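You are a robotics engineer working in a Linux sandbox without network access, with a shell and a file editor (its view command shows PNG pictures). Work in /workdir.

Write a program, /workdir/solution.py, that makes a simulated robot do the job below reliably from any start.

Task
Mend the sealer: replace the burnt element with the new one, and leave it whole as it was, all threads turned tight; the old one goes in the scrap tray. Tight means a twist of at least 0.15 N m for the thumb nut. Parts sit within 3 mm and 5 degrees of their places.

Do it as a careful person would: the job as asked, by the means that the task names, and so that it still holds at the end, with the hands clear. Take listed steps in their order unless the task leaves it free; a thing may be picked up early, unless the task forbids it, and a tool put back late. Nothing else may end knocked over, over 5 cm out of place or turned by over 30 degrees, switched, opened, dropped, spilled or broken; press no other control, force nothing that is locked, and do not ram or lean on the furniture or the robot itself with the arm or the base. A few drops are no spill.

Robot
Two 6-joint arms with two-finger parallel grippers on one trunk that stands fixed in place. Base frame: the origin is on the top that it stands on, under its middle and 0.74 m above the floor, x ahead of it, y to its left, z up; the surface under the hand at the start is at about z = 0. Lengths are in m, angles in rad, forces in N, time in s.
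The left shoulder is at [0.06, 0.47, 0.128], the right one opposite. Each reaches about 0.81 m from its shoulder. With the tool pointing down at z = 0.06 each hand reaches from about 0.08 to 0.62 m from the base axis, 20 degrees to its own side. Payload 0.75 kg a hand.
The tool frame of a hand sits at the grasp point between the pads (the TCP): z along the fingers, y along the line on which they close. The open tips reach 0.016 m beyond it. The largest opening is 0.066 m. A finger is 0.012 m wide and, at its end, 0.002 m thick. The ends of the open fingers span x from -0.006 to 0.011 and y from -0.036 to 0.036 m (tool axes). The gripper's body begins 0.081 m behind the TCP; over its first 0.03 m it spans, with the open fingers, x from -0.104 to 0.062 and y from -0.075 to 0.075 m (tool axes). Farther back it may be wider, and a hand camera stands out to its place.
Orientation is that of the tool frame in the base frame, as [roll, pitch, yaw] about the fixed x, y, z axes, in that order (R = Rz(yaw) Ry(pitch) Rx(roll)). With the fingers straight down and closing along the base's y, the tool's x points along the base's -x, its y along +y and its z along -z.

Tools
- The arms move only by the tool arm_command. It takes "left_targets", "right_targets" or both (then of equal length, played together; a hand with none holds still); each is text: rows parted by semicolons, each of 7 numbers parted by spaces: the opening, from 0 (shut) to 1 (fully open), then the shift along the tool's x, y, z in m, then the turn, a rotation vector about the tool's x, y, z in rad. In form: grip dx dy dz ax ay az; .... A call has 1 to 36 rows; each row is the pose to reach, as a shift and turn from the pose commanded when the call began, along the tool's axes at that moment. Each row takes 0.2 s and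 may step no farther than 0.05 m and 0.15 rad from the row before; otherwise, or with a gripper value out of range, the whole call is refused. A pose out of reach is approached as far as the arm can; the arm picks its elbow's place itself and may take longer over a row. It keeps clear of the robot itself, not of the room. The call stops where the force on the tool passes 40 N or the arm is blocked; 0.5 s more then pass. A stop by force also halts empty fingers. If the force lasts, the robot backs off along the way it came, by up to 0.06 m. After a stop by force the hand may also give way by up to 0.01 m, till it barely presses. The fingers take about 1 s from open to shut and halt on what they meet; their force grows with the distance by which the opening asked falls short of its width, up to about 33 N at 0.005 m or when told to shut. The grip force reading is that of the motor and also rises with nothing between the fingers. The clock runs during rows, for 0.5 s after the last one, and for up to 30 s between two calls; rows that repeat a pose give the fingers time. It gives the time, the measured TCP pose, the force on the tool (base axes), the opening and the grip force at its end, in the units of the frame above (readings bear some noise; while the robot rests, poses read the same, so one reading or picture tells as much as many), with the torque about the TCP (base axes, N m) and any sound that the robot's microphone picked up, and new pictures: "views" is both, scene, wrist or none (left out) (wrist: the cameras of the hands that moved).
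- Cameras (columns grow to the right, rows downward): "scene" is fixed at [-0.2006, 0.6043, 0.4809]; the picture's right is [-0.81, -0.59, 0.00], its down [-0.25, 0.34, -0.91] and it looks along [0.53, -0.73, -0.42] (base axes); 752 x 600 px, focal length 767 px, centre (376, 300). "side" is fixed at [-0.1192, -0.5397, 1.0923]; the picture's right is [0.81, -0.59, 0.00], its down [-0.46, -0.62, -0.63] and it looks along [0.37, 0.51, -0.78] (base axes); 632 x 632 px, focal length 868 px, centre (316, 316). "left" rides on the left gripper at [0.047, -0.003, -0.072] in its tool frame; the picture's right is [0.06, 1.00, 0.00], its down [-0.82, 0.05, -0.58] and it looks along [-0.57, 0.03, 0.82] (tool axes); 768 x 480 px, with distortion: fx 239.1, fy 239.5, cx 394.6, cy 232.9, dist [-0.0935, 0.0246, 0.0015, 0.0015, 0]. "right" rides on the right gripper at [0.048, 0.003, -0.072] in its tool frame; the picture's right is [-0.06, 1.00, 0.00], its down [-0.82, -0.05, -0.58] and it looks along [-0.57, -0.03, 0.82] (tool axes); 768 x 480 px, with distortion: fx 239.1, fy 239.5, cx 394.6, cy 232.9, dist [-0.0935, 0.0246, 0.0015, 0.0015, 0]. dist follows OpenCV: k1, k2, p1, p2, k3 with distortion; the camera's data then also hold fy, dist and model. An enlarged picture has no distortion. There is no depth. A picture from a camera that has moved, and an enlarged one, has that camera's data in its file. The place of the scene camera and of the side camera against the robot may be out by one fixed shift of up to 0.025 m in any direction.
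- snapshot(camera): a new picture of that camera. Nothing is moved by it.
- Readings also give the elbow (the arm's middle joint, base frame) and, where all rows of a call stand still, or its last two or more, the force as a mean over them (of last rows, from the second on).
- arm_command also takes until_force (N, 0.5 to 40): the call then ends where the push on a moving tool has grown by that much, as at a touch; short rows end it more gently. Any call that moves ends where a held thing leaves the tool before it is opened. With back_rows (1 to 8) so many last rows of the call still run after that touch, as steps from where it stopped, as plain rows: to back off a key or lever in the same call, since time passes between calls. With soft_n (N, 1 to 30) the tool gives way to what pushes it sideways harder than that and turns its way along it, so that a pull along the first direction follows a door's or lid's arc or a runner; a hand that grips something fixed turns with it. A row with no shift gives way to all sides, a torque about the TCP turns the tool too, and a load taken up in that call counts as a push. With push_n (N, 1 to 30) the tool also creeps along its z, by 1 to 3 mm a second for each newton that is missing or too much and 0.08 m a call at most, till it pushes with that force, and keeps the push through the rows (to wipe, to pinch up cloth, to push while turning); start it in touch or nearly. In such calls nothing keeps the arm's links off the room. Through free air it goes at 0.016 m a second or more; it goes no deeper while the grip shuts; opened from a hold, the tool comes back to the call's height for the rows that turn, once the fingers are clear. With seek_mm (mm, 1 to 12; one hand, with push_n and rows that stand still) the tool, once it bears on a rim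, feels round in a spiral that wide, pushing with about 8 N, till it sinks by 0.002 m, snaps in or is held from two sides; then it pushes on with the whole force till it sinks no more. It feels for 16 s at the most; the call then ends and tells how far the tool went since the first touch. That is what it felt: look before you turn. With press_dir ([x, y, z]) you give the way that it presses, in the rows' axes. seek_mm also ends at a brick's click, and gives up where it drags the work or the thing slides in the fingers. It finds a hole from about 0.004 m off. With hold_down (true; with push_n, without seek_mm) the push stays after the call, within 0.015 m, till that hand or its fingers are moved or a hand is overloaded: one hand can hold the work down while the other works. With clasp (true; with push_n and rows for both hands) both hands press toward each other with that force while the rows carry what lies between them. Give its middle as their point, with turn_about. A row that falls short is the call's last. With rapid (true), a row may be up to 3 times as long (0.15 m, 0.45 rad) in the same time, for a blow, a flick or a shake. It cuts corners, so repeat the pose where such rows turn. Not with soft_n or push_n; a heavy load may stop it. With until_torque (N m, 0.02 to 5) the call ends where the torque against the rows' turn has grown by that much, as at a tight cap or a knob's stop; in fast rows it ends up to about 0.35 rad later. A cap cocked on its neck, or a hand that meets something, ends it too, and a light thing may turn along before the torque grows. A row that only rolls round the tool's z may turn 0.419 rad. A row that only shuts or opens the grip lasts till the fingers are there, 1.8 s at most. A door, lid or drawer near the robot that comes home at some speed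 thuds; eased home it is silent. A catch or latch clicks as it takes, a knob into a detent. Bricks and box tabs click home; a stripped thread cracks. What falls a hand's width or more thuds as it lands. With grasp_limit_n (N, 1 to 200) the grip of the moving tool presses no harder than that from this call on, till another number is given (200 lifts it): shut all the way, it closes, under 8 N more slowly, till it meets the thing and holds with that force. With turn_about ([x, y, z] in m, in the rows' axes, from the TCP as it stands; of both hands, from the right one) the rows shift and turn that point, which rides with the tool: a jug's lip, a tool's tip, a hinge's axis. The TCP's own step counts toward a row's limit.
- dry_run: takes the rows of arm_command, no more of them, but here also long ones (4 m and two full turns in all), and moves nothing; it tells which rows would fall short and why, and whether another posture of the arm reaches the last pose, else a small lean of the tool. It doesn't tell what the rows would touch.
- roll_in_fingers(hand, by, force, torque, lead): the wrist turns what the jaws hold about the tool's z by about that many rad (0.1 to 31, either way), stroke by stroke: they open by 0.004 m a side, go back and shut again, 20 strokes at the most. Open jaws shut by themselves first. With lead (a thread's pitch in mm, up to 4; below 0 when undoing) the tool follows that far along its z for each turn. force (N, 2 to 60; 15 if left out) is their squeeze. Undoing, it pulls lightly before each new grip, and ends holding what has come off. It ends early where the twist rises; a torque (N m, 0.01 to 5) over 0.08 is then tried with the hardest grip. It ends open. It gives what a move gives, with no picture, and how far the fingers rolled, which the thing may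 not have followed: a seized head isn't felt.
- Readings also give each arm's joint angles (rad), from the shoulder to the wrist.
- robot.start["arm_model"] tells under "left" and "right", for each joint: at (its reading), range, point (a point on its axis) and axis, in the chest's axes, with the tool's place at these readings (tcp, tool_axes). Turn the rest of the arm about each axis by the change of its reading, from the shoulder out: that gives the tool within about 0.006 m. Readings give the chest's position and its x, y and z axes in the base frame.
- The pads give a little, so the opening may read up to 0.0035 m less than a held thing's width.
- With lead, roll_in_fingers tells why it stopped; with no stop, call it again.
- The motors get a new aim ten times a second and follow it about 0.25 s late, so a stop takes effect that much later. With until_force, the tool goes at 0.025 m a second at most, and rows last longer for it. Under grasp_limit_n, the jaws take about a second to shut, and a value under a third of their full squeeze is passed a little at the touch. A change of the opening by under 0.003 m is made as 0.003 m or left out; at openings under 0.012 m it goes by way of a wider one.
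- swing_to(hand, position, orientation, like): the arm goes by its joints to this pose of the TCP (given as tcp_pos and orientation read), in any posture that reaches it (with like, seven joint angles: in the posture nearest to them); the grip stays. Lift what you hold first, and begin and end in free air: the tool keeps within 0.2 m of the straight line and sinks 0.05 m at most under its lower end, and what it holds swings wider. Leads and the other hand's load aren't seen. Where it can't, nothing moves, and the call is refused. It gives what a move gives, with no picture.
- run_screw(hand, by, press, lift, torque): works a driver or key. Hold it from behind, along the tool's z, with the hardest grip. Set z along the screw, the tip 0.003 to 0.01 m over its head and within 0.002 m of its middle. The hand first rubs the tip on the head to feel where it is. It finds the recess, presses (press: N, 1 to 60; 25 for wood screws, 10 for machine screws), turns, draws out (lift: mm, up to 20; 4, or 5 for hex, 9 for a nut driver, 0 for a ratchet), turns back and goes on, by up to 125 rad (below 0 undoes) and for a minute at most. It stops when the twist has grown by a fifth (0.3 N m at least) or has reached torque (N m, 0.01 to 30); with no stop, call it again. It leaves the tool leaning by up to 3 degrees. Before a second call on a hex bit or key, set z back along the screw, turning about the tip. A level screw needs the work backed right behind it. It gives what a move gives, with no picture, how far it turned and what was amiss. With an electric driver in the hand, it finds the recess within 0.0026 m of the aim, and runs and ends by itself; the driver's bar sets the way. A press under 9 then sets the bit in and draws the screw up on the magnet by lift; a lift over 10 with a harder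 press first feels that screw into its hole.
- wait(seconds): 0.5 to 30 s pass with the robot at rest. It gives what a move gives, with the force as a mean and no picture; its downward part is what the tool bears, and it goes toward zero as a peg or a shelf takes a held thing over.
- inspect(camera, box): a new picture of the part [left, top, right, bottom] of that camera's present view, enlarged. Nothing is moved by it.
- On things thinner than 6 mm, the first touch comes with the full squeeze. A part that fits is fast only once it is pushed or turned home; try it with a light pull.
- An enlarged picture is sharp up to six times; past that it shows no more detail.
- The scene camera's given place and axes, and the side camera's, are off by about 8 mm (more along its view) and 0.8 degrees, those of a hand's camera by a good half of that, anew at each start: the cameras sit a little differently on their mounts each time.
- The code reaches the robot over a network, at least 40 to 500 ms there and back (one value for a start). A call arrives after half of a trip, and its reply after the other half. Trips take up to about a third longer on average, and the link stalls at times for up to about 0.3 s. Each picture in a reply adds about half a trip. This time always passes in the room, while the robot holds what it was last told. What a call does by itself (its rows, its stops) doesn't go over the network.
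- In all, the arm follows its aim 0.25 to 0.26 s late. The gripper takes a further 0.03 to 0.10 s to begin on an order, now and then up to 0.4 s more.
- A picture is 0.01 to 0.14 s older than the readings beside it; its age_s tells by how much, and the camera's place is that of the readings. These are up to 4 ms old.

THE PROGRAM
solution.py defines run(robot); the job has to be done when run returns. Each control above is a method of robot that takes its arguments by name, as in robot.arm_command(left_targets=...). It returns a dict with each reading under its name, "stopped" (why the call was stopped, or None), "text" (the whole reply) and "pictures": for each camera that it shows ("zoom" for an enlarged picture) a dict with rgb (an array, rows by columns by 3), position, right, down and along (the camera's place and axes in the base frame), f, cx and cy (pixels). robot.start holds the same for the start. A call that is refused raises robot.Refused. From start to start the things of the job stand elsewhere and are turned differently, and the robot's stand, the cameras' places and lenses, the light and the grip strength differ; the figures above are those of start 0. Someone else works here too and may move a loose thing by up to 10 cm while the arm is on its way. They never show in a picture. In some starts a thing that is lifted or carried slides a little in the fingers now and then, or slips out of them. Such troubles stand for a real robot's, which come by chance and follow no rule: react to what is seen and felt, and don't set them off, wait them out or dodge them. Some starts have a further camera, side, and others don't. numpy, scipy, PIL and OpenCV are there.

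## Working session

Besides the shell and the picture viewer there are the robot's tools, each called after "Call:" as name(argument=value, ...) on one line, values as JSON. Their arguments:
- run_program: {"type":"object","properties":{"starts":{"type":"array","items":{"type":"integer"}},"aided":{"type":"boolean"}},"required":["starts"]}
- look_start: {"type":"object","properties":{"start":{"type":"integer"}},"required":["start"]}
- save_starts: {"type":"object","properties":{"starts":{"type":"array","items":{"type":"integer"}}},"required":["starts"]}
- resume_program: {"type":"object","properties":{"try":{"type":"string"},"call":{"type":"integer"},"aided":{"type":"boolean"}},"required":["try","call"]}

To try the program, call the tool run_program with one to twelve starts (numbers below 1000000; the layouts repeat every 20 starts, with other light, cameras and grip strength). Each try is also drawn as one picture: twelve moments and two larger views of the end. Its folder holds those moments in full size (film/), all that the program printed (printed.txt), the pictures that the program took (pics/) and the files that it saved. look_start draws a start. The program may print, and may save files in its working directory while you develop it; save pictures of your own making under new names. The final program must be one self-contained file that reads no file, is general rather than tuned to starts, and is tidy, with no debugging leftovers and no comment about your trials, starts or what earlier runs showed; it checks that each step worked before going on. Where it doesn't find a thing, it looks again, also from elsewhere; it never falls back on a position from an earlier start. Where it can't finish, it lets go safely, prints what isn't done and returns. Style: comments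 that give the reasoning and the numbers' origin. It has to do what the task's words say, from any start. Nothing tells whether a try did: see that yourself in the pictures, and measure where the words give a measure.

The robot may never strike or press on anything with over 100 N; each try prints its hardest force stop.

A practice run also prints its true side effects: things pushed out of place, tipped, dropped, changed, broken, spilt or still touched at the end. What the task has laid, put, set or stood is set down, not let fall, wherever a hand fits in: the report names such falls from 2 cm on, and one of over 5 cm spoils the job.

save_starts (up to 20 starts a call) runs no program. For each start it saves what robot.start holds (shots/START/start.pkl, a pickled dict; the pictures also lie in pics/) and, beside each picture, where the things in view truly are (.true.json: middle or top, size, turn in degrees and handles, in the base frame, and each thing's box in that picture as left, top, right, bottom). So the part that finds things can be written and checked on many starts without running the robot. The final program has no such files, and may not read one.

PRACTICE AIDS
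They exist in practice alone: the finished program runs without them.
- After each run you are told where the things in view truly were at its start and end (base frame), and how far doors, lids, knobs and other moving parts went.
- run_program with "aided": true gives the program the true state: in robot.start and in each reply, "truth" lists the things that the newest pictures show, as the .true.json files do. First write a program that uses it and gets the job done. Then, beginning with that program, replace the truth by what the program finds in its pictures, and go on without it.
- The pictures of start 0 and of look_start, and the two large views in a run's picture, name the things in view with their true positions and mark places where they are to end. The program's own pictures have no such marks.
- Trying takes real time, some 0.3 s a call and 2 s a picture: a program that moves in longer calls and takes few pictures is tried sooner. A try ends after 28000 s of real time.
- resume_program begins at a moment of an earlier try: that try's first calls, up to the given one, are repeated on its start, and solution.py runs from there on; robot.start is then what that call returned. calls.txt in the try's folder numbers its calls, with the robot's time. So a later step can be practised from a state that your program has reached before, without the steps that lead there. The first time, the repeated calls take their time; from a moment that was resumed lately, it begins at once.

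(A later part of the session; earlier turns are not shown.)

```bash
cd /workdir && sed -n 296,315p src/e_job.py; cat src/d_hand.py
```

```text
                    return
        raise Setback('the sealer cannot be seen')

    def find(self, hand, part):
        """Look for a part from one place after another, first from near where it should be."""
        for spot, goal in sorted(self.vantages(hand), key=lambda place: np.linalg.norm(place[0] - part.place[:2])):
            self.travel(hand, goal, FULL_GAP if hand.opening > 0 else None)
            view = self.look(hand)
            for level in part.levels:
                part.level = level
                around = flat([*spot, level], 90 * DEG if part is self.tray else 0)
                fit = self.fit_part(hand, part, view, self.candidates(part, view, around, 0.18, part.swing), 5)
                note('  find', part.name, mm(level), '%.2f %d' % (fit.share, fit.count), ps(fit.pose), truth_of(self.robot, part))  # DEV
                shown(part.name, view, None, fit)  # DEV
                if fit.share > 0.62 and fit.count > 0.45 * len(part.shape(Z).points):
                    part.pose, part.seen = hand.learn(view, fit), True
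                    return
        raise Setback(f'the {part.name} cannot be found')

    # -- handling --
# ---------------------------------------------------------------------------------------------
# An arm: its kinematics, what its readings are worth, and how to bring it somewhere exactly
# ---------------------------------------------------------------------------------------------

JOINTS = [0, 1, 3, 4, 5, 6]  # of the seven listed, the third does not move
SHOULDER, ELBOW, ROLL = 1, 2, 5
FULL_GAP = 66 * MM


class Chain:
    """An arm's kinematics in the base frame, from robot.start['arm_model']."""

    def __init__(self, start, side):
        model, chest = start['arm_model'][side], np.array(start['chest position'])
        self.zero = np.array(model['at'])[JOINTS]
        self.points = np.array(model['point'])[JOINTS] + chest
        self.axes = unit(np.array(model['axis'])[JOINTS])
        self.range = np.array(model['range'])[JOINTS]
        self.tool = pose(np.array(model['tcp']) + chest, squared_up(model['tool_axes']))

    def solve(self, q):
        """The tool's pose, and a point and the direction of each joint's axis."""
        t, points, axes = np.eye(4), [], []
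        for point, axis, turn in zip(self.points, self.axes, rot(self.axes * (q - self.zero)[:, None])):
            points.append(apply(t, point))
            axes.append(t[:3, :3] @ axis)
            t = t @ pose(point - turn @ point, turn)
        return t @ self.tool, np.array(points), np.array(axes)

    def forward(self, q):
        return self.solve(q)[0]

    def jacobian(self, q, about=(0, 0, 0)):
        tool, points, axes = self.solve(q)
        return np.r_[np.cross(axes, apply(tool, about) - points).T, axes.T]

    def inverse(self, goal, q):
        """The joint angles near q that give the pose, or None."""
        for _ in range(40):
            error = twist(self.forward(q), goal)
            if abs(error).max() < 1e-6:
                return q
            jacobian = self.jacobian(q)
            step = np.linalg.solve(jacobian.T @ jacobian + 1e-6 * np.eye(6), jacobian.T @ error)
            q = q + step * min(1, 0.4 / abs(step).max())
        return None

    def weight(self, q):
        """About what torque (N m) the arm's weight puts on each joint: 8 N at each link's middle."""
        tool, points, axes = self.solve(q)
        links = {1: points[1] + points[2], 2: points[2] + points[4], 4: points[4] + tool[:3, 3]}
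        return np.array([sum(axes[j] @ np.cross(ends / 2 - points[j], -8 * Z)
                             for k, ends in links.items() if k >= j) for j in range(6)])


class Hand:
    """One arm with its gripper and camera. Poses given to it and by it are true poses in the sealer's frame.

    The readings are off by up to a centimetre and some degrees. A Kalman filter learns why from every
    sight of the sealer; its state is the joints' offsets (6), their sag under weight (6), the error in the
    sealer's place (6), and the error in the camera's seat about the fingertips (6)."""

    # A joint comes to rest off its command by its sag, less its friction on the side from which it came, give or
    # take the scatter (rad, and rad for each N m of weight; all measured in free moves).
    SAG = np.array([0, 3.2, 2.4, 0, 0, 0]) * 1e-3
    FRICTION = np.array([2.5, 8, 9, 2, 4, 3.5]) * 1e-3
    LOADED_FRICTION = np.array([0, 1.6, 0, 0, 0, 0]) * 1e-3
    SCATTER = np.array([2.4, 3.5, 6, 3.3, 4.3, 3.3]) * 1e-3
    # The shortest step that breaks a joint loose for sure.
    RUN_UP = np.array([7, 5, 6, 12, 12, 12]) * 1e-3

    def __init__(self, robot, side):
        self.robot, self.side = robot, side
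        self.facing = 90 * DEG if side == 'right' else -90 * DEG  # the yaw with the camera toward its shoulder
        self.chain = Chain(robot.start, side)
        self.take(robot.start)
        self.commanded, self.anchored, self.opening = self.read, False, 1.0
        self.mount = inv(self.read) @ View(robot.start['pictures'][side]).camera
        self.from_base = np.eye(4)
        self.bias = np.zeros(6)  # what this arm's joints rest off by beyond that
        self.idle_twists = []  # what the wrist's own friction reads as, rolling clockwise
        self.state = np.zeros(24)
        self.doubt = np.diag(np.r_[[0.035] * 6, 0, 0.004, 0.006, 0.01, 0.01, 0,
                                   0.02, 0.02, 0.002, 0.004, 0.004, 0.03, [0.0003] * 3, [0.01] * 3] ** 2)
        self.seen_at = self.q

    # -- what the arm knows of itself --

    def take(self, reply):
        self.reply = reply
        self.read = pose(reply[self.side + '_tcp_pos'],
                         Rotation.from_euler('xyz', reply[self.side + '_orientation']).as_matrix())
        self.angles = list(reply[self.side + '_joint angles'])
        coarse = np.array(self.angles)[JOINTS]
        fine = self.chain.inverse(self.read, coarse)
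        self.q = coarse if fine is None else fine
        self.gap = reply[self.side + '_finger_gap']
        self.force = np.array(reply[self.side + '_wrist_force'])
        self.twist = -self.read[:3, 2] @ reply[self.side + '_ft_torque']

    def tool_at(self, q, state=None):
        state = self.state if state is None else state
        bent = q + state[:6] + state[6:12] * self.chain.weight(q)
        return small(state[12:18]) @ self.from_base @ self.chain.forward(bent)

    def seat(self, state=None):
        state = self.state if state is None else state
        return pose(TIP * Z) @ small(state[18:]) @ pose(-TIP * Z) @ self.mount

    @property
    def tool(self):
        return self.tool_at(self.q)

    @property
    def place(self):
        return self.tool[:3, 3]

    def joints_for(self, goal):
        """The joint readings at which the tool truly has this pose, or None if it is out of reach."""
        wanted = inv(small(self.state[12:18]) @ self.from_base) @ goal
        # Start from the usual posture, turned toward the goal, so that the elbow stays up.
        seed = self.chain.zero.copy()
        tool, points, axes = self.chain.solve(seed)
        old, new = tool[:3, 3] - points[0], wanted[:3, 3] - points[0]
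        seed[0] += axes[0, 2] * (np.arctan2(new[1], new[0]) - np.arctan2(old[1], old[0]))
        seed[ROLL] += axes[ROLL] @ twist(self.chain.forward(seed), wanted)[3:]
        bent = self.chain.inverse(wanted, seed)
        if bent is None:
            return None
        q = bent - self.state[:6]
        q = q - self.state[6:12] * self.chain.weight(q - self.state[6:12] * self.chain.weight(q))
        q[ROLL] = (q[ROLL] + np.pi) % (2 * np.pi) - np.pi
        return q if (q > self.chain.range[:, 0]).all() and (q < self.chain.range[:, 1]).all() else None

    def must_reach(self, goal):
        q = self.joints_for(goal)
        if q is None:
            raise Setback(f'the {self.side} hand cannot reach where it has to go')
        return q

    def ease(self, goal):
        """How far the elbow is still bent at a pose (rad); 0 if it is out of reach."""
        q = self.joints_for(goal)
        return 0 if q is None else q[ELBOW]

    def within_reach(self, goal):
        """The pose, drawn toward the shoulder as far as it takes to keep the elbow bent."""
        for _ in range(15):
            if self.ease(goal) > 0.45:
                break
            goal = pose(5 * MM * unit((apply(self.from_base, self.chain.points[0]) - goal[:3, 3]) * (X + Y))) @ goal
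        return goal

    def solids(self, q, gap):
        """The corners of the convex parts of the arm, the gripper and its fingers at these joint angles."""
        _, points, axes = self.chain.solve(q)
        tool, to_sealer = self.tool_at(q), self.tool_at(q) @ inv(self.chain.forward(q))
        solids = [apply(tool, corners_of(part)) for part in GRIPPER] + [apply(tool, hull) for hull in finger_hulls(gap)]
        for link, joint, following in ((UPPER_ARM, 1, 2), (FOREARM, 2, 4)):
            along = unit(points[following] - points[joint])
            solids.append(apply(to_sealer @ pose(points[joint], np.c_[along, axes[joint], np.cross(along, axes[joint])]), link))
        return solids

    # -- looking --

    def view(self, around=None, width=200):
        """A picture from the hand's camera: the whole, or `width` pixels of it round a point, enlarged."""
        if around is None:
            reply = self.reply if self.side in self.reply.get('pictures', {}) else self.robot.snapshot(camera=self.side)
            picture = reply['pictures'][self.side]
            self.reply = {}
        else:
            whole = View(self.robot.start['pictures'][self.side])
            whole.camera = self.tool @ self.seat()
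            half = np.array([width, width * whole.height / whole.width]) / 2
            middle = np.clip(whole.pixels(np.array(around)), half, np.array([whole.width, whole.height]) - half)
            box = [int(v) for v in np.r_[middle - half, middle + half]]
            picture = self.robot.inspect(camera=self.side, box=box)['pictures']['zoom']
        view = View(picture)
        view.close, view.camera = True, self.tool @ self.seat()
        blocked = np.zeros(view.blocked.shape, np.uint8)
        for hull in finger_hulls(self.gap):
            corners = view.project(apply(inv(self.seat()), hull))
            cv2.fillConvexPoly(blocked, cv2.convexHull(corners.astype(np.int32)), 1)
        rim = int(view.focal[0] / 239 * 2 + 1) * 2 + 1
        view.blocked = cv2.dilate(blocked, np.ones((rim, rim), np.uint8)) > 0
        # What the filter's state leaves out grows with the way that the arm has come since its last look.
        drift = 0.0007 + 0.004 * min(1, np.linalg.norm(self.q - self.seen_at))
        self.doubt[:6, :6] += np.diag(np.array([0.5, 0.5, 0.7, 1, 1, 1]) * drift) ** 2
        self.seen_at = self.q
        view.picture = picture  # DEV
        return view

    def find_fingers(self):
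        """Find where the camera sits against the fingertips: it differs by millimetres at each start."""
        view = self.view(apply(self.tool, [0, 0, 0.005]), 280)
        view.blocked[:] = False
        fit = Fit([view], lambda eye: finger_edges(self.gap), self.tool, spread_of(6 * MM, 0.005), 22)
        note('fingers', self.side, ps(inv(self.tool) @ fit.pose), '%.2f' % fit.share)  # DEV
        if fit.share > 0.85:
            self.mount = inv(fit.pose) @ view.camera
        return fit.share > 0.85

    def camera(self, state):
        return self.tool_at(self.q, state) @ self.seat(state)

    def slope(self, placed):
        """How a thing at this pose would seem to shift and turn for an error in each part of the state."""
        seen = inv(placed) @ self.camera(self.state)
        return np.stack([six(seen @ inv(self.camera(self.state + 1e-5 * e)) @ placed) / 1e-5 for e in np.eye(24)], 1)

    def doubt_about(self, placed):
        slope = self.slope(placed)
        return slope @ self.doubt @ slope.T

    def learn(self, view, fit):
        """Learn where the hand truly is from a fit in the view just taken, whose spread included the hand's doubt.
        Gives the fitted pose as the corrected hand sees it."""
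        gain = self.doubt @ self.slope(fit.expected).T @ np.linalg.inv(fit.prior)
        self.state = self.state + gain @ six(inv(fit.expected) @ fit.pose)
        self.doubt = self.doubt - gain @ (fit.prior - fit.spread) @ gain.T
        seen, view.camera = inv(view.camera) @ fit.pose, self.camera(self.state)
        return view.camera @ seen

    def rebase(self, sealer):
        """Take note that the sealer has been found at this pose, and not where it was thought to be."""
        self.from_base = inv(sealer) @ small(self.state[12:18]) @ self.from_base
        self.state[12:18] = 0
        self.jolted(8 * MM)

    def jolted(self, shift=1.5 * MM):
        """The sealer is light: any touch may have moved it by about so much."""
        self.doubt[12:18, 12:18] += spread_of([shift, shift, 0], [0, 0, shift / 0.15])

    # -- moving --

    def anchor(self):
        """Rows count from the commanded pose, which no reading tells: at the start and after a stop it lies
        millimetres off the arm's. A swing to the pose that is read, in free air, makes it known."""
        if not self.anchored:
            self.commanded = self.read
            self.take(self.robot.swing_to(
                hand=self.side, position=self.read[:3, 3].tolist(), like=self.angles,
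                orientation=Rotation.from_matrix(self.read[:3, :3]).as_euler('xyz').tolist()))
            note('anchor', ps(inv(self.commanded) @ self.read), self.reply['text'][:200].replace('\n', '|'))  # DEV
            self.anchored = True

    def send(self, poses, opening=None):
        """Play commanded poses (as the robot reads them): a row each, or more where a step is too long."""
        self.opening = self.opening if opening is None else min(1.0, opening / FULL_GAP)
        steps = []
        for a, b in zip([self.commanded] + poses, poses):
            step = six(inv(a) @ b)
            only_rolls = abs(step[[0, 1, 3, 4]]).max() < 1e-4
            count = 1 + int(max(np.linalg.norm(step[:3]) / 0.045, np.linalg.norm(step[3:]) / (0.4 if only_rolls else 0.14)))
            steps += [a @ small(step * (k + 1) / count) for k in range(count)]
        while steps:
            rows, steps = [np.round(six(inv(self.commanded) @ p), 6) for p in steps[:36]], steps[36:]
            text = '; '.join(' '.join(f'{v:.6f}' for v in (self.opening, *row)) for row in rows)
            reply = self.robot.arm_command(**{self.side + '_targets': text})
            self.take(reply)
            self.commanded = self.commanded @ small(rows[-1])
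            if reply['stopped']:
                note('STOP', reply['stopped'])  # DEV
                self.commanded, self.anchored = self.read, False
                raise Setback(f'the {self.side} hand was {reply["stopped"]}')

    def command(self, q, way):
        """The pose to command for joint angles. Each joint's command runs ahead by its friction on the side to which
        it is going (`way` 1 or -1); with 0 it is commanded to the middle of its friction, and stays stuck."""
        weight = self.chain.weight(q)
        self.last = q - self.SAG * weight - self.bias + way * (self.FRICTION + self.LOADED_FRICTION * abs(weight))  # DEV
        return self.chain.forward(q - self.SAG * weight - self.bias + way * (self.FRICTION + self.LOADED_FRICTION * abs(weight)))

    def follow(self, route, opening=None):
        """Pass through joint angles."""
        way, poses = np.zeros(6), []
        for a, b in zip([self.q] + route, route):
            way = np.clip(way + (b - a) / 0.004, -1, 1)
            poses.append(self.command(b, way))
        self.send(poses + poses[-1:], opening)
        watch(self, route)  # DEV
        MOVES.append((self.side, route[-1], way, self.last, self.q, len(route), route[-1] - route[max(0, len(route) - 3)], True))  # DEV

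    def move(self, *goals, step=25 * MM, opening=None):
        """Go in straight lines through true poses; the wrist turns as the joints do."""
        route = [self.q]
        for goal in goals:
            a, b = route[-1], self.must_reach(goal)
            first, last = self.chain.forward(a)[:3, 3], self.chain.forward(b)[:3, 3]
            turn = max(np.linalg.norm((self.chain.jacobian(q) @ (b - a))[3:]) for q in (a, b))
            count = 1 + int(max(np.linalg.norm(last - first) / step, turn / 0.12))
            for u in np.arange(1, count + 1) / count:
                near = a + (b - a) * u
                q = self.chain.inverse(pose(first + (last - first) * u, self.chain.forward(near)[:3, :3]), near)
                route.append(near if q is None else q)
            route.append(b)  # a row of rest, or the trailing arm would cut the corner
        self.follow(route[1:-1], opening)

    def sunk(self, q, depth):
        """The joint angles after the tool has sunk. At the sealer's height the shoulder alone swings it nearly
        straight down, while the other joints stay stuck and so keep its aim. Lower down it takes all of them."""
        jacobian = self.chain.jacobian(q)
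        swing = jacobian[:3, SHOULDER]
        if np.linalg.norm(swing[:2]) < 0.2 * abs(swing[2]) or q[ELBOW] < 0.8:
            return q - np.eye(6)[SHOULDER] * depth / swing[2]
        return q - np.linalg.solve(jacobian, np.eye(6)[2]) * depth

    def over(self, goal, height):
        """The joint angles from which the tool sinks by this height to a pose."""
        return self.sunk(self.must_reach(goal), -height)

    def sink(self, depth, step=2 * MM):
        count = 1 + int(abs(depth) / step)
        self.follow([self.sunk(self.q, depth * (k + 1) / count) for k in range(count)])

    def grip(self, gap):
        """Set the fingers to a gap while the joints rest in the middle of their friction."""
        self.follow([self.q], gap)

    def settle(self, wanted, tolerance, about=(0, 0, 0), tries=12):
        """Bring the joints to angles, within a tolerance for the shift and turn of the point `about`.

        A joint sticks until its command is several milliradians off and then jumps, so it cannot take a small step.
        The joints that help most back off and come in again, while the others stay stuck where they are."""
        for attempt in range(tries + 1):
            q = self.q
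            slope = np.kron(np.eye(2), self.from_base[:3, :3]) @ self.chain.jacobian(q, about) / np.array(tolerance)[:, None]
            error = slope @ (wanted - q)
            if np.linalg.norm(error) < 1 + 0.07 * attempt or attempt == tries:
                return
            options = []
            for moving in itertools.product((False, True), repeat=6):
                if any(moving):
                    moving, change = np.array(moving), np.zeros(6)
                    change[moving] = np.linalg.lstsq(slope[:, moving], error, rcond=None)[0]
                    cost = np.sum((error - slope @ change) ** 2) + np.sum((slope * self.SCATTER * moving) ** 2)
                    options.append((cost, moving, change))
            _, moving, change = min(options, key=lambda option: option[0])
            # A short step is made by going past the mark and coming back; the shoulder does so from above.
            short = abs(change) < self.RUN_UP
            way = np.where((change < 0) ^ short, -1, 1)
            way[SHOULDER] = 1 if short[SHOULDER] else way[SHOULDER]
            way, mark = way * moving, q + change
            away = self.command(np.where(short, mark - way * self.RUN_UP, q), np.where(short, -way, way))
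            there = self.command(mark, way)
            last = self.last  # DEV
            self.send([away, away, self.command(mark - way * 0.003, way), there, there])
            self.bias += 0.12 * np.clip(self.q - mark, -0.008, 0.008)
            SETTLES.append((self.side, q, change, way, short, last, self.q, self.bias.copy()))  # DEV
            detail('  settle %.1f' % np.linalg.norm(error), mm(change), 'miss', mm(self.q - q - change), '-> %.1f' % np.linalg.norm(slope @ (wanted - self.q)))  # DEV

    def roll(self, angle, bearing=0.0, advance=0.0, step=0.35):
        """Turn the wrist alone to a joint angle. With bearing 1 the shoulder is about to slide down, with -1 up;
        the command advances along the fingers during the turn."""
        first, turn = self.command(self.q, bearing * np.eye(6)[SHOULDER]), angle - self.q[ROLL]
        count = 1 + int(abs(turn) / step)
        before = self.place  # DEV
        self.send([first @ flat(advance * u * Z, turn * u) for u in np.r_[np.arange(count + 1) / count, 1]])
        if abs(turn) > 1: detail('  roll %.1f gap %.1f' % (turn, self.gap * 1e3), mm(self.place - before), self.force)  # DEV
        if self.opening > 0 and turn > 1:
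            self.idle_twists.append(self.twist)
```

```bash
cd /workdir && cat src/a_geom.py src/b_vision.py
```

```text
import itertools
from functools import partial

import cv2
import numpy as np
from scipy.ndimage import gaussian_filter1d
from scipy.spatial import ConvexHull
from scipy.spatial.transform import Rotation

MM = 0.001
DEG = np.pi / 180
X, Y, Z = np.eye(3)


class Setback(Exception):
    """A step did not work; it may when it is tried again."""


# ---------------------------------------------------------------------------------------------
# Poses (4 x 4 matrices)
# ---------------------------------------------------------------------------------------------

def rot(vector):
    return Rotation.from_rotvec(vector).as_matrix()


def rotvec(matrix):
    return Rotation.from_matrix(matrix).as_rotvec()


def pose(place=(0, 0, 0), axes=np.eye(3)):
    result = np.eye(4)
    result[:3, :3] = axes
    result[:3, 3] = place
    return result


def squared_up(axes):
    """The rotation nearest to three rounded axes, given as rows."""
    u, _, v = np.linalg.svd(np.array(axes, float).T)
    return u @ v


def inv(t):
    return pose(-t[:3, :3].T @ t[:3, 3], t[:3, :3].T)


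def apply(t, points):
    return np.asarray(points, float) @ t[:3, :3].T + t[:3, 3]


def small(six):
    """The pose for a shift and a rotation vector."""
    return pose(six[:3], rot(six[3:]))


def six(t):
    return np.r_[t[:3, 3], rotvec(t[:3, :3])]


def twist(a, b):
    """Shift and turn from pose a to pose b, along the axes of their common frame."""
    return np.r_[b[:3, 3] - a[:3, 3], rotvec(b[:3, :3] @ a[:3, :3].T)]


def raised(t, height):
    return pose(height * Z) @ t


def unit(v):
    return v / (np.linalg.norm(v, axis=-1, keepdims=True) + 1e-12)


def flat(place, yaw=0.0):
    """A level pose."""
    return pose(place, rot(yaw * Z))


def yaw_of(t):
    return np.arctan2(t[1, 0], t[0, 0])


def wrapped(angle, period):
    return (angle + period / 2) % period - period / 2


def tilt_of(t):
    return np.arccos(np.clip(t[2, 2], -1, 1))


def levelled(t, height):
    return flat([t[0, 3], t[1, 3], height], yaw_of(t))


def box(x, y, z):
    """The low and the high corner, from three ranges in mm."""
    return np.array([x, y, z], float).T * MM


def corners_of(low_and_high):
    return np.array(list(itertools.product(*low_and_high.T)))


def distance(corners, points):
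    """About how far the nearest of the points lies outside the convex solid with these corners."""
    planes = ConvexHull(corners).equations
    return (points @ planes[:, :3].T + planes[:, 3]).max(1).min()


def downward(place, yaw=0.0, lean=0.0):
    """Tool pose with the fingers down. At yaw 0 they close along y and the camera looks toward +x;
    lean swings the fingertips away from the camera's side, about the line on which they close."""
    return pose(place, rot(yaw * Z) @ np.diag([-1.0, 1.0, -1.0]) @ rot(-lean * Y))


# ---------------------------------------------------------------------------------------------
# Pictures, and fitting the edges of a known shape to them
# ---------------------------------------------------------------------------------------------

class View:
    """One picture with its lens. `camera` is the camera's pose, at first as the robot gives it."""

    def __init__(self, picture):
        self.rgb = picture['rgb'].astype(np.float32)
        self.height, self.width = self.rgb.shape[:2]
        self.focal = np.array([picture['f'], picture.get('fy', picture['f'])])
        self.centre = np.array([picture['cx'], picture['cy']])
        self.dist = np.array(picture.get('dist', np.zeros(5)), float)
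        self.camera = pose(picture['position'],
                           squared_up([picture['right'], picture['down'], picture['along']]))
        self.blocked = np.zeros((self.height, self.width), bool)
        self.close = False
        self.white = np.percentile(self.rgb[::4, ::4].min(-1), 99.5)

    def project(self, points):
        """Pixels of points given in the camera's frame."""
        z = np.maximum(points[..., 2], 1e-4)
        x, y = np.clip(points[..., 0] / z, -4, 4), np.clip(points[..., 1] / z, -4, 4)
        k1, k2, p1, p2, k3 = self.dist
        r = x * x + y * y
        gain = 1 + r * (k1 + r * (k2 + r * k3))
        return np.stack([x * gain + 2 * p1 * x * y + p2 * (r + 2 * x * x),
                         y * gain + p1 * (r + 2 * y * y) + 2 * p2 * x * y], -1) * self.focal + self.centre

    def pixels(self, points):
        return self.project(apply(inv(self.camera), points))

    def rays(self, pixels):
        """Lines of sight through pixels, along the axes of the frame that the camera stands in."""
        lens = np.array([[self.focal[0], 0, self.centre[0]], [0, self.focal[1], self.centre[1]], [0, 0, 1]])
        xy = cv2.undistortPointsIter(np.asarray(pixels, float).reshape(-1, 1, 2), lens, self.dist,
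                                     None, None, (cv2.TERM_CRITERIA_COUNT, 20, 0))[:, 0]
        return np.c_[xy, np.ones(len(xy))] @ self.camera[:3, :3].T

    def on_level(self, pixels, height):
        rays, eye = self.rays(pixels), self.camera[:3, 3]
        return eye + rays * ((height - eye[2]) / np.minimum(rays[:, 2], -1e-3))[:, None]

    def clear(self, pixels, margin=4):
        """Which pixels lie in the picture and are not behind the fingers."""
        u, v = np.moveaxis(np.round(pixels).astype(int), -1, 0)
        inside = (u >= margin) & (v >= margin) & (u < self.width - margin) & (v < self.height - margin)
        return inside & ~self.blocked[np.clip(v, 0, self.height - 1), np.clip(u, 0, self.width - 1)]

    def colours(self, pixels):
        grid = np.clip(pixels, -9, 9999).astype(np.float32)
        return cv2.remap(self.rgb, grid[..., 0], grid[..., 1], cv2.INTER_LINEAR, borderMode=cv2.BORDER_REPLICATE)


# An edge is known by a quality that is greater inside the shape than outside. All are ratios, so
# that the brightness of the light drops out; the constants keep dark pixels' grain in check.

def blue(rgb):
    return (rgb[..., 2] - rgb[..., 0]) / (rgb.sum(-1) + 25)


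def warm(rgb):
    return -blue(rgb)


def light(rgb):
    # The second term stretches the near-whites, which a bright picture squeezes together.
    return 0.3 * np.log(rgb.sum(-1) + 30) - 0.08 * np.log(800 - rgb.sum(-1))


def dark(rgb):
    return -light(rgb)


def steel(rgb):
    return light(rgb) + warm(rgb)


def behind(points, eye, low, high):
    """Which points the box from low to high hides from the eye."""
    sight = np.where(abs(points - eye) < 1e-9, 1e-9, points - eye)
    a, b = (np.array(low) - eye) / sight, (np.array(high) - eye) / sight
    enter, leave = np.minimum(a, b).max(1), np.maximum(a, b).min(1)
    return (enter < leave) & (enter < 0.999) & (leave > 0)


class Edges:
    """Points along a shape's edges, each with the edge's direction, its outward side and its quality."""

    def __init__(self):
        self.points, self.along, self.outward = np.zeros((3, 0, 3))
        self.quality = np.zeros(0, object)
        self.names = np.zeros(0, object)  # DEV
        self.name = ''  # DEV

    def add(self, points, along, outward, quality):
        self.points = np.r_[self.points, points]
        self.along = np.r_[self.along, np.broadcast_to(along, points.shape)]
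        self.outward = np.r_[self.outward, np.broadcast_to(outward, points.shape)]
        self.quality = np.r_[self.quality, np.full(len(points), quality, object)]
        self.names = np.r_[self.names, np.full(len(points), self.name, object)]  # DEV

    def keep(self, which):
        self.points, self.along = self.points[which], self.along[which]
        self.outward, self.quality = self.outward[which], self.quality[which]
        self.names = self.names[which]  # DEV
        return self

    def include(self, other, placed):
        self.add(apply(placed, other.points), other.along @ placed[:3, :3].T, other.outward @ placed[:3, :3].T, other.quality)
        self.names[len(self.names) - len(other.names):] = other.names  # DEV

    def line(self, a, b, outward, quality, step=3 * MM):
        a, b = np.array(a, float), np.array(b, float)
        count = max(2, int(np.linalg.norm(b - a) / step))
        self.add(a + (b - a) * (np.arange(count)[:, None] + 0.5) / count, unit(b - a), outward, quality)

    def rectangle(self, low, high, height, quality, step=4 * MM):
        corners = np.array([[low[0], low[1], height], [high[0], low[1], height],
                            [high[0], high[1], height], [low[0], high[1], height]])
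        for a, b in zip(corners, np.roll(corners, -1, 0)):
            self.name = self.name[:4] + ''.join('-.+'[int(c) + 1] for c in np.round(np.cross(unit(b - a), Z)))  # DEV
            self.line(a, b, np.cross(unit(b - a), Z), quality, min(step, np.linalg.norm(b - a) / 6))

    def circle(self, centre, radius, quality, count=16):
        angles = np.arange(count) * 2 * np.pi / count
        outward = np.c_[np.cos(angles), np.sin(angles), 0 * angles]
        self.add(np.array(centre) + radius * outward, np.cross(Z, outward), outward, quality)

    def outline(self, low, high, radius, eye, quality, step=4 * MM, foot=True):
        """The outline, seen from the eye, of a box whose edges are rounded by the radius."""
        core = np.array([np.array(low) + radius, np.array(high) - radius])
        for axis, si, sj in itertools.product(range(3), (0, 1), (0, 1)):
            i, j = (axis + 1) % 3, (axis + 2) % 3
            corner = np.zeros(3)
            corner[[i, j]] = 2 * si - 1, 2 * sj - 1
            a = np.where(corner > 0, core[1], core[0])
            facing = corner * (eye - a) > radius
            if facing[i] == facing[j] or (corner[2] < 0 and not foot):
                continue
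            sight = (eye - a) * abs(corner)
            sine = radius / np.linalg.norm(sight)
            normal = np.cross(np.eye(3)[axis], unit(sight))
            normal = normal * np.sign(normal @ corner) * np.sqrt(1 - sine ** 2) + unit(sight) * sine
            a = a + radius * normal
            self.name = self.name[:4] + ''.join('-.+'[int(c) + 1] for c in corner)  # DEV
            length = (core[1] - core[0]) * (1 - abs(corner))
            if length.max() > step:
                self.line(a, a + length, normal, quality, min(step, length.max() / 8))


def find_edges(view, edges, to_camera, reach):
    """Search up to `reach` pixels to both sides of each edge point for a step in its quality.
    Gives the pixels found, the edges' normals there, which points are in sight and which had a step."""
    points = apply(to_camera, edges.points)
    pixels = view.project(points)
    along = unit(view.project(points + 1e-4 * edges.along @ to_camera[:3, :3].T) - pixels)
    outward = view.project(points + 1e-4 * edges.outward @ to_camera[:3, :3].T) - pixels
    normal = np.c_[along[:, 1], -along[:, 0]]
    normal *= np.sign((outward * normal).sum(1))[:, None]
    offsets = np.arange(-reach - 2, reach + 2.01, 0.5)
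    probes = pixels[:, None] + offsets[None, :, None] * normal[:, None]
    rgb = sum(view.colours(probes + k * along[:, None]) for k in (-1, 0, 1)) / 3
    value = np.zeros(rgb.shape[:2], np.float32)
    for quality in set(edges.quality):
        value[edges.quality == quality] = quality(rgb[edges.quality == quality])
    step = gaussian_filter1d(value[:, :-8] - value[:, 8:], 1.0, axis=1)
    # Of two like steps the one nearer to the expected place wins.
    score = np.where(view.clear(probes[:, 4:-4]), step * (1 - 0.4 * (offsets[4:-4] / reach) ** 2), -1)
    best, rows = score.argmax(1), np.arange(len(points))
    # The ratios shift a blurred edge toward its darker side; the change of colour itself does not.
    window = best[:, None] + np.arange(9)
    near = rgb[rows[:, None], window]
    change = np.maximum((np.diff(near, axis=1) * (near[:, -1:] - near[:, :1])).sum(-1), 0) ** 2 + 1e-9
    offset = (change * (offsets[window[:, :-1]] + 0.25)).sum(1) / change.sum(1)
    stepped = score[rows, best] > 0.03
    # Where the lamp's glare has burnt out both sides of an edge, the lack of a step says nothing.
    glare = rgb[:, abs(offsets) <= 1.5].min((1, 2)) > max(170, 0.9 * view.white)
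    in_sight = view.clear(pixels) & (points[:, 2] > 0.02) & (stepped | ~glare)
    return pixels + offset[:, None] * normal, normal, in_sight, in_sight & stepped


class Fit:
    """The pose of a shape that lays its edges on those in the pictures.

    shape(eye) gives the edges to be seen from a point in the shape's frame. The pose starts at
    `start` and is drawn toward `expected` as the covariance `spread` (shift and turn along the
    shape's own axes) says. The search narrows from `reach` pixels of a plain picture to two.
    Of the `visible` edge points, `count` lie on an edge in the end; `share` is their part."""

    def __init__(self, views, shape, expected, spread, reach=8, start=None):
        self.expected, self.prior = expected, spread
        self.pose = expected if start is None else start
        stiffness = np.linalg.inv(spread)
        reaches = [reach]
        while reaches[-1] > 1.5:
            reaches.append(reaches[-1] * 0.65)
        for reach in reaches + reaches[-1:]:
            sightings = [self.sight(view, shape, reach) for view in views]
            for tolerance in (1.2, 0.8, 0.5, 0.35):
                slope, error, limit = self.errors(sightings, tolerance)
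                # Errors along one edge go together, so a point counts as if good to 1.5 pixels only.
                weight = np.maximum(0, 1 - (error / limit) ** 2) ** 2 / (1.5 + 0.2 * reach) ** 2
                information = slope.T @ (slope * weight[:, None]) + stiffness
                pull = slope.T @ (weight * error) + stiffness @ six(inv(self.pose) @ expected)
                self.pose = self.pose @ small(np.linalg.solve(information, pull))
        self.spread = np.linalg.inv(information)
        self.count = int((abs(error) < limit).sum())
        self.visible = sum(s[-1] for s in sightings)
        self.share = self.count / max(1, self.visible)
        self.dev = sightings, error, limit, getattr(self, 'seen', {})  # DEV

    def sight(self, view, shape, reach):
        zoom = max(1.0, view.focal[0] / 239) if view.close else 1.0
        edges = shape(apply(inv(self.pose), view.camera[:3, 3]))
        if len(edges.points) == 0:
            return view, edges.points, np.zeros((0, 2)), np.zeros((0, 2)), 1, zoom, 0
        reach = int(np.ceil(max(2, reach * zoom)))
        found, normal, in_sight, stepped = find_edges(view, edges, inv(view.camera) @ self.pose, reach)
        self.seen = getattr(self, 'seen', {}); self.seen[id(view)] = (edges, in_sight, stepped)  # DEV
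        return view, edges.points[stepped], found[stepped], normal[stepped], reach, zoom, in_sight.sum()

    def errors(self, sightings, tolerance):
        slopes, errors, limits = [], [], []
        for view, points, found, normal, reach, zoom, _ in sightings:
            to_camera = inv(view.camera) @ self.pose
            placed = apply(to_camera, points)
            pixels = view.project(placed)
            shift = np.stack([((view.project(placed + 1e-6 * axis) - pixels) * normal).sum(1) / 1e-6
                              for axis in to_camera[:3, :3].T], 1)
            slopes.append(np.c_[shift, np.cross(points, shift)])
            errors.append(((found - pixels) * normal).sum(1))
            limits.append(np.full(len(points), max(1.2 * np.sqrt(zoom), reach * tolerance)))
        return np.concatenate(slopes), np.concatenate(errors), np.concatenate(limits)


def spread_of(shift, turn):
    """A covariance from standard deviations; each is one number or three."""
    return np.diag(np.r_[np.broadcast_to(shift, 3), np.broadcast_to(turn, 3)] ** 2)



def search(view, edges, expected, radius, swing, blur, hidden=None):
    """The level poses at which an outline, laid at the expected height, best matches a picture.

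    They lie within `radius` and `swing` of the expected pose and are good to about `blur`. Each edge point
    votes with the step in its quality across the edge; the votes are capped so that no one stark edge wins."""
    sight = expected[:3, 3] - view.camera[:3, 3]
    cell, span = blur / 1.5, np.linalg.norm(edges.points[:, :2], axis=1).max()
    margin = (abs(edges.points[:, 2]).max() + 2 * blur) * np.linalg.norm(sight) / abs(sight[2])
    n, rim = int(radius / cell), int((span + margin) / cell) + 2
    ticks = np.arange(-n - rim, n + rim + 1) * cell
    grid = expected[:3, 3] + ticks[:, None, None] * X + ticks[None, :, None] * Y
    pixels = view.pixels(grid)
    clear = view.clear(pixels)
    if hidden:
        clear &= ~hidden(grid.reshape(-1, 3)).reshape(clear.shape)
    rgb = view.colours(pixels)
    values = {quality: np.where(clear, quality(rgb), np.nan).astype(np.float32) for quality in set(edges.quality)}
    some = slice(None, None, max(1, len(edges.points) // 70))
    steps = int(swing * span / blur)
    best, best_yaw = np.full((2, 2 * n + 1, 2 * n + 1), -1.0)
    for yaw in yaw_of(expected) + np.linspace(-swing, swing, 2 * steps + 1) * (steps > 0):
        inner, outer = ((edges.points + side * blur * edges.outward)[some] @ rot(yaw * Z).T for side in (-1, 1))
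        # Edges below the top are seen where the line of sight to them meets its level.
        inner, outer = (np.round((p - p[:, 2:] * sight / sight[2]) / cell).astype(int) + rim for p in (inner, outer))
        score = np.zeros(best.shape, np.float32)
        for quality, (i, j, _), (k, m, _) in zip(edges.quality[some], inner, outer):
            step = values[quality][i:i + 2 * n + 1, j:j + 2 * n + 1] - values[quality][k:k + 2 * n + 1, m:m + 2 * n + 1]
            score += np.where(step == step, np.clip(step, -0.08, 0.08), 0)
        best_yaw[score > best] = yaw
        best = np.maximum(best, score)
    poses = []
    for _ in range(4):
        i, j = np.unravel_index(best.argmax(), best.shape)
        poses.append(flat(grid[i + rim, j + rim], best_yaw[i, j]))
        best[max(0, i - 4):i + 5, max(0, j - 4):j + 5] = -1
    return poses
```

```bash
cd /workdir && cat src/c_shapes.py src/dev.py; cat show.sh mont.py
```

```text
# ---------------------------------------------------------------------------------------------
# The shapes, as measured in enlarged pictures. The sealer's frame lies on the table under the middle
# of the element: y runs along the element away from the hinge, the studs are toward -x. A loose
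# part's frame lies in the middle of its top, with y along its length.
# ---------------------------------------------------------------------------------------------

BODY = box((-54, 42), (-193, 143), (4, 58))
POSTS = box((-26, 26), (-187, -159), (58, 112))
LEVER = box((-17, 17), (0, 300), (-20, 12))  # the sealer's arm with its pad, along y from the hinge
LEVER_OPEN = pose([0, -173 * MM, 98 * MM], rot(125 * DEG * X))
STUDS = np.array([[-34, -70, 0], [-34, 70, 0]]) * MM
STUD_TOP, PIN_TOP = 72 * MM, 71.3 * MM
ELEMENT = box((-7, 7), (-98, 98), (-9, 0))
ELEMENT_HOLES = np.array([[0, -88, 0], [0, 88, 0]]) * MM
CHANNEL = box((-12.4, 12.4), (-102, 102), (-19, 0))
FLANGE = box((-50, -12.4), (-102, 102), (-19, -16.5))
COVER_HOLES = STUDS + FLANGE[1, 2] * Z
NUT = box((-13, 13), (-13, 13), (-18, 0))
TRAY = box((-50, 50), (-125, 125), (-25, 0))
TRAY_WALLS = [box(x, y, (-25, 0)) for x, y in (((-50, -47), (-125, 125)), ((47, 50), (-125, 125)),
                                               ((-50, 50), (-125, -122)), ((-50, 50), (122, 125)))]
TRAY_FLOOR = 4 * MM

# In the tool's frame, for the finger on the +y side of shut jaws.
TIP = 16 * MM
TIP_CORNERS = np.array([[8.7, -0.3, 16], [-1.35, -0.3, 16], [8.7, 1.26, 16]]) * MM
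FINGER_HULLS = [np.array(h) * MM for h in (
    [[8.7, 0, 16], [-1.4, 0, 16], [8.7, 1.6, 16], [15.6, 18, -20], [-28, 6.8, -60], [-28, 30, -60], [23, 30, -60]],
    [[16, 7, -27], [16, 30, -27], [22, 7, -60], [22, 50, -60], [20, 40, -39], [-28, 7, -60], [-28, 50, -60]])]
# The gripper's body and its camera, in the tool's frame.
GRIPPER = [box((-104, 62), (-75, 75), (-125, -81)), box((35, 100), (-25, 25), (-135, -60))]
# The arm's links are 104 mm wide at the elbow; 6 mm a side are added for the error of the readings.
# x runs from a link's joint to the next, y along the joint's axis.
UPPER_ARM = np.array([[x, y, z] for y in (-56, 56) for x, z in ((-25, -25), (-25, 25), (295, -25), (335, -25), (315, 85))]) * MM
FOREARM = np.array([[x, side * y, z] for side in (-1, 1) for z in (-24, 24) for x, y in ((-24, 58), (70, 58), (200, 28))]) * MM


def finger_hulls(gap):
    return [(hull + gap / 2 * Y) * [1, side, 1] for hull in FINGER_HULLS for side in (-1, 1)]


def finger_edges(gap):
    edges = Edges()
    for side in (-1, 1):
        mirror = np.array([1, side, 1])
        front, back, outer = TIP_CORNERS + gap / 2 * Y
        for a, b, outward in ((front, back, [0, -1, 0.3]),
                              (outer, outer + np.array([4.87, 11.43, -25]) * MM, [0.3, 1, 0.3]),
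                              (back, back + np.array([-8.88, 2.49, -25]) * MM, [-0.3, -1, 0])):
            edges.line(a * mirror, b * mirror, outward * mirror, dark, 0.7 * MM)
    return edges


def sealer_edges(eye):
    """The blue body, the steel rail under the element, and the studs."""
    edges = Edges()
    edges.name = 'body'  # DEV
    edges.outline(*BODY, 5 * MM, eye, blue, foot=False)
    edges.name = 'rail'  # DEV
    edges.rectangle((-5 * MM, -98 * MM), (5 * MM, 98 * MM), 64 * MM, warm, 6 * MM)
    for stud in STUDS:
        away = unit((stud - eye) * (X + Y))
        across = np.cross(Z, away)
        edges.name = 'stud'  # DEV
        for side in (across, -across):
            edges.line(stud + 2.9 * MM * side + 60 * MM * Z, stud + 2.9 * MM * side + 69 * MM * Z, side, warm, 1.5 * MM)
        # The tip is chamfered: from above its shoulder is the outline, from a slant its flat end.
        steep = np.linalg.norm((stud - eye)[:2]) < 0.45 * (eye[2] - STUD_TOP)
        radius, height = (2.9 * MM, STUD_TOP - 2 * MM) if steep else (2 * MM, STUD_TOP)
        outward = np.array([rot(angle * Z) @ away for angle in np.linspace(-0.8, 0.8, 6)])
        edges.name = 'stip%d' % steep  # DEV
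        edges.add(stud + radius * outward + height * Z, np.cross(Z, outward), outward, warm)
    return edges


def cover_edges(eye):
    """The orange strip on the channel, and the steel flange with its two holes."""
    edges = Edges()
    edges.name = 'cstr'  # DEV
    edges.outline(CHANNEL[0] * (X + Y) - 1.6 * MM * Z, CHANNEL[1], 0.5 * MM, eye, warm)
    low, high = FLANGE
    corners = np.array([[high[0], low[1]], low[:2], [low[0], high[1]], high[:2]])
    for a, b, outward in zip(corners, corners[1:], (-Y, -X, Y)):
        edges.name = 'cfl' + ''.join('-.+'[int(c) + 1] for c in outward)  # DEV
        edges.line([*a, high[2]], [*b, high[2]], outward, steel, 4 * MM)
    edges.name = 'chole'  # DEV
    for hole in COVER_HOLES:
        edges.circle(hole, 4 * MM, dark)
    return edges.keep(~behind(edges.points, eye, CHANNEL[0] + MM, CHANNEL[1] - MM))


def element_edges(eye, quality):
    """A bar with a darker ribbon along its top and a hole near each end."""
    edges = Edges()
    edges.name = 'etop'  # DEV
    edges.outline(*ELEMENT, 0.1 * MM, eye, quality)
    edges.name = 'erib'  # DEV
    edges.rectangle((-1.5 * MM, -83 * MM), (1.5 * MM, 83 * MM), 0, dark, 6 * MM)
    edges.name = 'ehole'  # DEV
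    for hole in ELEMENT_HOLES:
        edges.circle(hole, 2.7 * MM, dark)
    return edges


def new_element_edges(eye):
    return element_edges(eye, light)


def burnt_element_edges(eye):
    return element_edges(eye, warm)


def nut_edges(eye):
    """The top of a twelve-sided brass knob, and its dark bore."""
    edges = Edges()
    angles = np.arange(13) * np.pi / 6
    corners = NUT[1, 0] * np.c_[np.cos(angles), np.sin(angles), 0 * angles]
    for a, b in zip(corners, corners[1:]):
        edges.name = 'top%d' % ((eye - a) @ (a + b) > 0)  # DEV
        edges.line(a, b, unit(a + b), warm, 1.1 * MM)
    edges.name = 'bore'  # DEV
    edges.circle((0, 0, 0), 3.3 * MM, dark, 24)
    return edges


def tray_edges(eye):
    edges = Edges()
    edges.name = 'tray'  # DEV
    edges.outline(*TRAY, 3 * MM, eye, dark, 6 * MM, foot=False)
    return edges

import pickle
np.set_printoptions(precision=4,suppress=True,linewidth=170)
LOG=[]; MOVES=[]; SETTLES=[]
def keep(name,pic,d,**kw): LOG.append((name,pic,dict({k:v for k,v in d.items() if k not in ('pictures','text')},**kw)))
def dump(): [e[2].pop('hold',0) for e in LOG]; pickle.dump(LOG,open('log.pkl','wb')); pickle.dump((MOVES,SETTLES),open('moves.pkl','wb'))
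def mm(v): return '['+' '.join('%.1f'%x for x in np.ravel(v)*1e3)+']'
def dg(v): return '['+' '.join('%.1f'%x for x in np.degrees(np.ravel(v)))+']'
def ps(t): return mm(t[:3,3])+dg(rotvec(t[:3,:3]))
def tl(t): return mm(t[:3,3])+dg(t[:2,2])
def overlay(fit,view,im=None,scale=1):
    if im is None: im=cv2.resize(view.rgb[:,:,::-1].astype(np.uint8),None,fx=scale,fy=scale,interpolation=cv2.INTER_CUBIC)
    sightings,error,limit,seen=fit.dev; k=0
    for s in sightings:
        n=len(s[1])
        if s[0] is view and id(view) in seen:
            edges,ins,st=seen[id(view)]; inl=np.zeros(len(ins),bool); inl[np.where(st)[0]]=(abs(error)<limit)[k:k+n]
            for p,o,i in zip(view.pixels(apply(fit.pose,edges.points)),ins,inl):
                if o: cv2.circle(im,tuple(((p+.5)*scale*8-4).astype(int)),8,(0,255,0) if i else (0,0,255),-1,cv2.LINE_AA,3)
        k+=n
    return im
def residuals(fit):
    sightings,error,limit,seen=fit.dev; names=np.concatenate([seen[id(s[0])][0].names[seen[id(s[0])][2]] for s in sightings])
    return ' '.join('%s %.1f'%(k,np.median(error[names==k])) for k in sorted(set(names)))
class Counted:
    def __init__(s,r,n=0): s.r,s.n,s.start,s.Refused,s.truth=r,n,r.start,r.Refused,{t['name']:t for t in r.start.get('truth',[])}
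    def __getattr__(s,k):
        f=getattr(s.r,k)
        def g(**kw):
            s.n+=1; d=f(**kw)
            s.truth.update({t['name']:t for t in d.get('truth',[]) or []}); s.last=d
            if d.get('truth'): s.nuts=[t for t in d['truth'] if t['name']=='thumb nut']
            if 'sound' in d.get('text','') or 'heard' in d.get('text',''): note('SOUND',[l for l in d['text'].split('\n') if 'sound' in l or 'heard' in l])
            return d
        return g
def plain(o):
    if isinstance(o,Counted): return ('@robot',)
    if isinstance(o,(Fit,View)): return None
    if isinstance(o,dict): return {k:plain(v) for k,v in o.items()}
    if type(o) is list: return [plain(v) for v in o]
    if callable(o) and getattr(o,'__name__',None) in globals(): return ('@fn',o.__name__)
    if type(o).__module__==Counted.__module__ and hasattr(o,'__dict__') and not callable(o):
        if id(o) in SEEN: return ('@ref',id(o))
        SEEN.add(id(o)); return ('@obj',type(o).__name__,id(o),plain(o.__dict__))
    return o
def revive(o,robot,refs):
    if type(o) is tuple and o and type(o[0]) is str:
        if o[0]=='@robot': return robot
        if o[0]=='@fn': return globals()[o[1]]
        if o[0]=='@ref': return refs[o[1]]
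        if o[0]=='@obj':
            c=globals()[o[1]]; x=refs[o[2]]=c.__new__(c); x.__dict__.update(revive(o[3],robot,refs)); return x
    if isinstance(o,dict): return {k:revive(v,robot,refs) for k,v in o.items()}
    if type(o) is list: return [revive(v,robot,refs) for v in o]
    return o
SEEN=set()
def save(name,robot,things):
    SEEN.clear(); st=dict(robot.start); 
    pickle.dump((robot.n,st,plain(things)),open('ck_%s.pkl'%name,'wb')); note('CHECKPOINT',name,'call',robot.n)
def load(path,robot):
    n,st,things=pickle.load(open(path,'rb')); r=Counted(robot,n); r.start=st
    return r,revive(things,r,{})

NOTES=open('notes.txt','w')
def note(*a): print(*a,file=NOTES,flush=True)
detail=note
def shown(name,view,hand,fit):
    key=id(view)
    if not (LOG and LOG[-1][2].get('key')==key):
        LOG.append(('',view.picture,dict(key=key,camera=view.camera,dots=[],hold=view)))
        if len(LOG)>1: LOG[-2][2].pop('hold',None)
    d=LOG[-1][2]; LOG[-1]=((LOG[-1][0]+' '+name).strip(),LOG[-1][1],d)
    if hand: d.update(tool=hand.tool,gap=hand.gap,q=hand.q)
    sightings,error,limit,seen=fit.dev
    if id(view) in seen:
        edges,ins,st=seen[id(view)]
        if len(error)==st.sum():
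            inl=np.zeros(len(ins),bool); inl[np.where(st)[0]]=abs(error)<limit
            P=fit.pose
            d['dots'].append((view.pixels(apply(P,edges.points))[ins],inl[ins]))
def truth_of(robot,part):
    T=getattr(robot,'truth',{}); n={'cover':'element cover'}.get(part.name,part.name)
    if 'nut' in n: n='thumb nut'
    if n not in T or 'spare sealer' not in T: return ''
    s=T['spare sealer']; S=flat([*s['centre'][:2],0],(s['yaw']+90)*DEG)@pose([.006,.025,0]); t=T[n]
    if 'nut' in n and robot.__dict__.get('nuts'): t=min(robot.nuts,key=lambda t:np.linalg.norm(apply(inv(S),t['centre'])-part.place))
    return 'TRUE %s top %.0f yaw %.0f tilt %.0f'%(mm(apply(inv(S),t['centre'])[:2]),t['foot_top_z'][1]*1e3,t['yaw']-s['yaw'],t['tilt'])
def sealer_truth(robot):
    s=getattr(robot,'truth',{}).get('spare sealer')
    if not s: return ''
    k=(*s['centre'][:2],s['yaw'],s['tilt'])
    if robot.__dict__.get('was')==k: return ''
    robot.was=k; return 'SEALER AT %s'%str(k)
def watch(hand,route):
    pts=np.concatenate([apply(P,np.linspace([x,b[0,1],z],[x,b[1,1],z],30)) for P,b in ((LEVER_OPEN,LEVER),(np.eye(4),POSTS)) for x in b[:,0] for z in b[:,2]])
    if hand.side=='right' and abs(hand.from_base[0,3])>.05:
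        d=[(distance(s,pts),k,i) for i,q in enumerate(route) if i%2==0 or i==len(route)-1 for k,s in enumerate(hand.solids(q,hand.gap))]
        if min(d)[0]<.010: note('  CLOSE',mm(min(d)[0]),'solid',min(d)[1],'row',min(d)[2],'of',len(route),tl(hand.tool_at(route[min(d)[2]])))
#!/bin/sh
# show.sh run from-pattern to-pattern
f=$(ls -d runs/$1|head -1)/notes.txt
awk "/$2/{p=1} p{print} p&&/$3/{exit}" $f | sed 's/thumb nut at the /nut_/; s/  measure /  m /; s/share //; s/ element/_el/; s/-0\.0/0/g; s/0\.0\b/0/g' | cut -c1-${4:-175}
import sys,pickle,cv2,numpy as np,glob
def mont(ims,out,cols=3,w=660):
    ims=[cv2.resize(i,(w,int(w*i.shape[0]/i.shape[1])),interpolation=cv2.INTER_AREA) for i in ims]
    h=max(i.shape[0] for i in ims)
    ims=[np.vstack([i,np.zeros((h-i.shape[0],w,3),np.uint8)]) for i in ims]
    while len(ims)%cols: ims.append(np.zeros_like(ims[0]))
    cv2.imwrite(out,np.vstack([np.hstack(ims[i:i+cols]) for i in range(0,len(ims),cols)]))
if __name__=='__main__':
    run=sorted(glob.glob('runs/*'))[-1] if sys.argv[1]=='-' else sys.argv[1]
    L=pickle.load(open(run+'/log.pkl','rb'))
    sel=sys.argv[3:] 
    ims=[]
    for i,(n,p,d) in enumerate(L):
        if p is None or sel and n not in sel and str(i) not in sel: continue
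        im=p['rgb'][:,:,::-1].copy(); [cv2.circle(im,tuple(((x+.5)*8-4).astype(int)),10,(0,255,0) if o else (0,0,255),-1,cv2.LINE_AA,3) for P,I in d.get('dots',[]) for x,o in zip(P,I)]; cv2.putText(im,'%d %s'%(i,n),(5,25),0,0.8,(0,255,255),2); ims.append(im)
    mont(ims,'my/m.png',int(sys.argv[2]),min(768,1600//int(sys.argv[2])))
```

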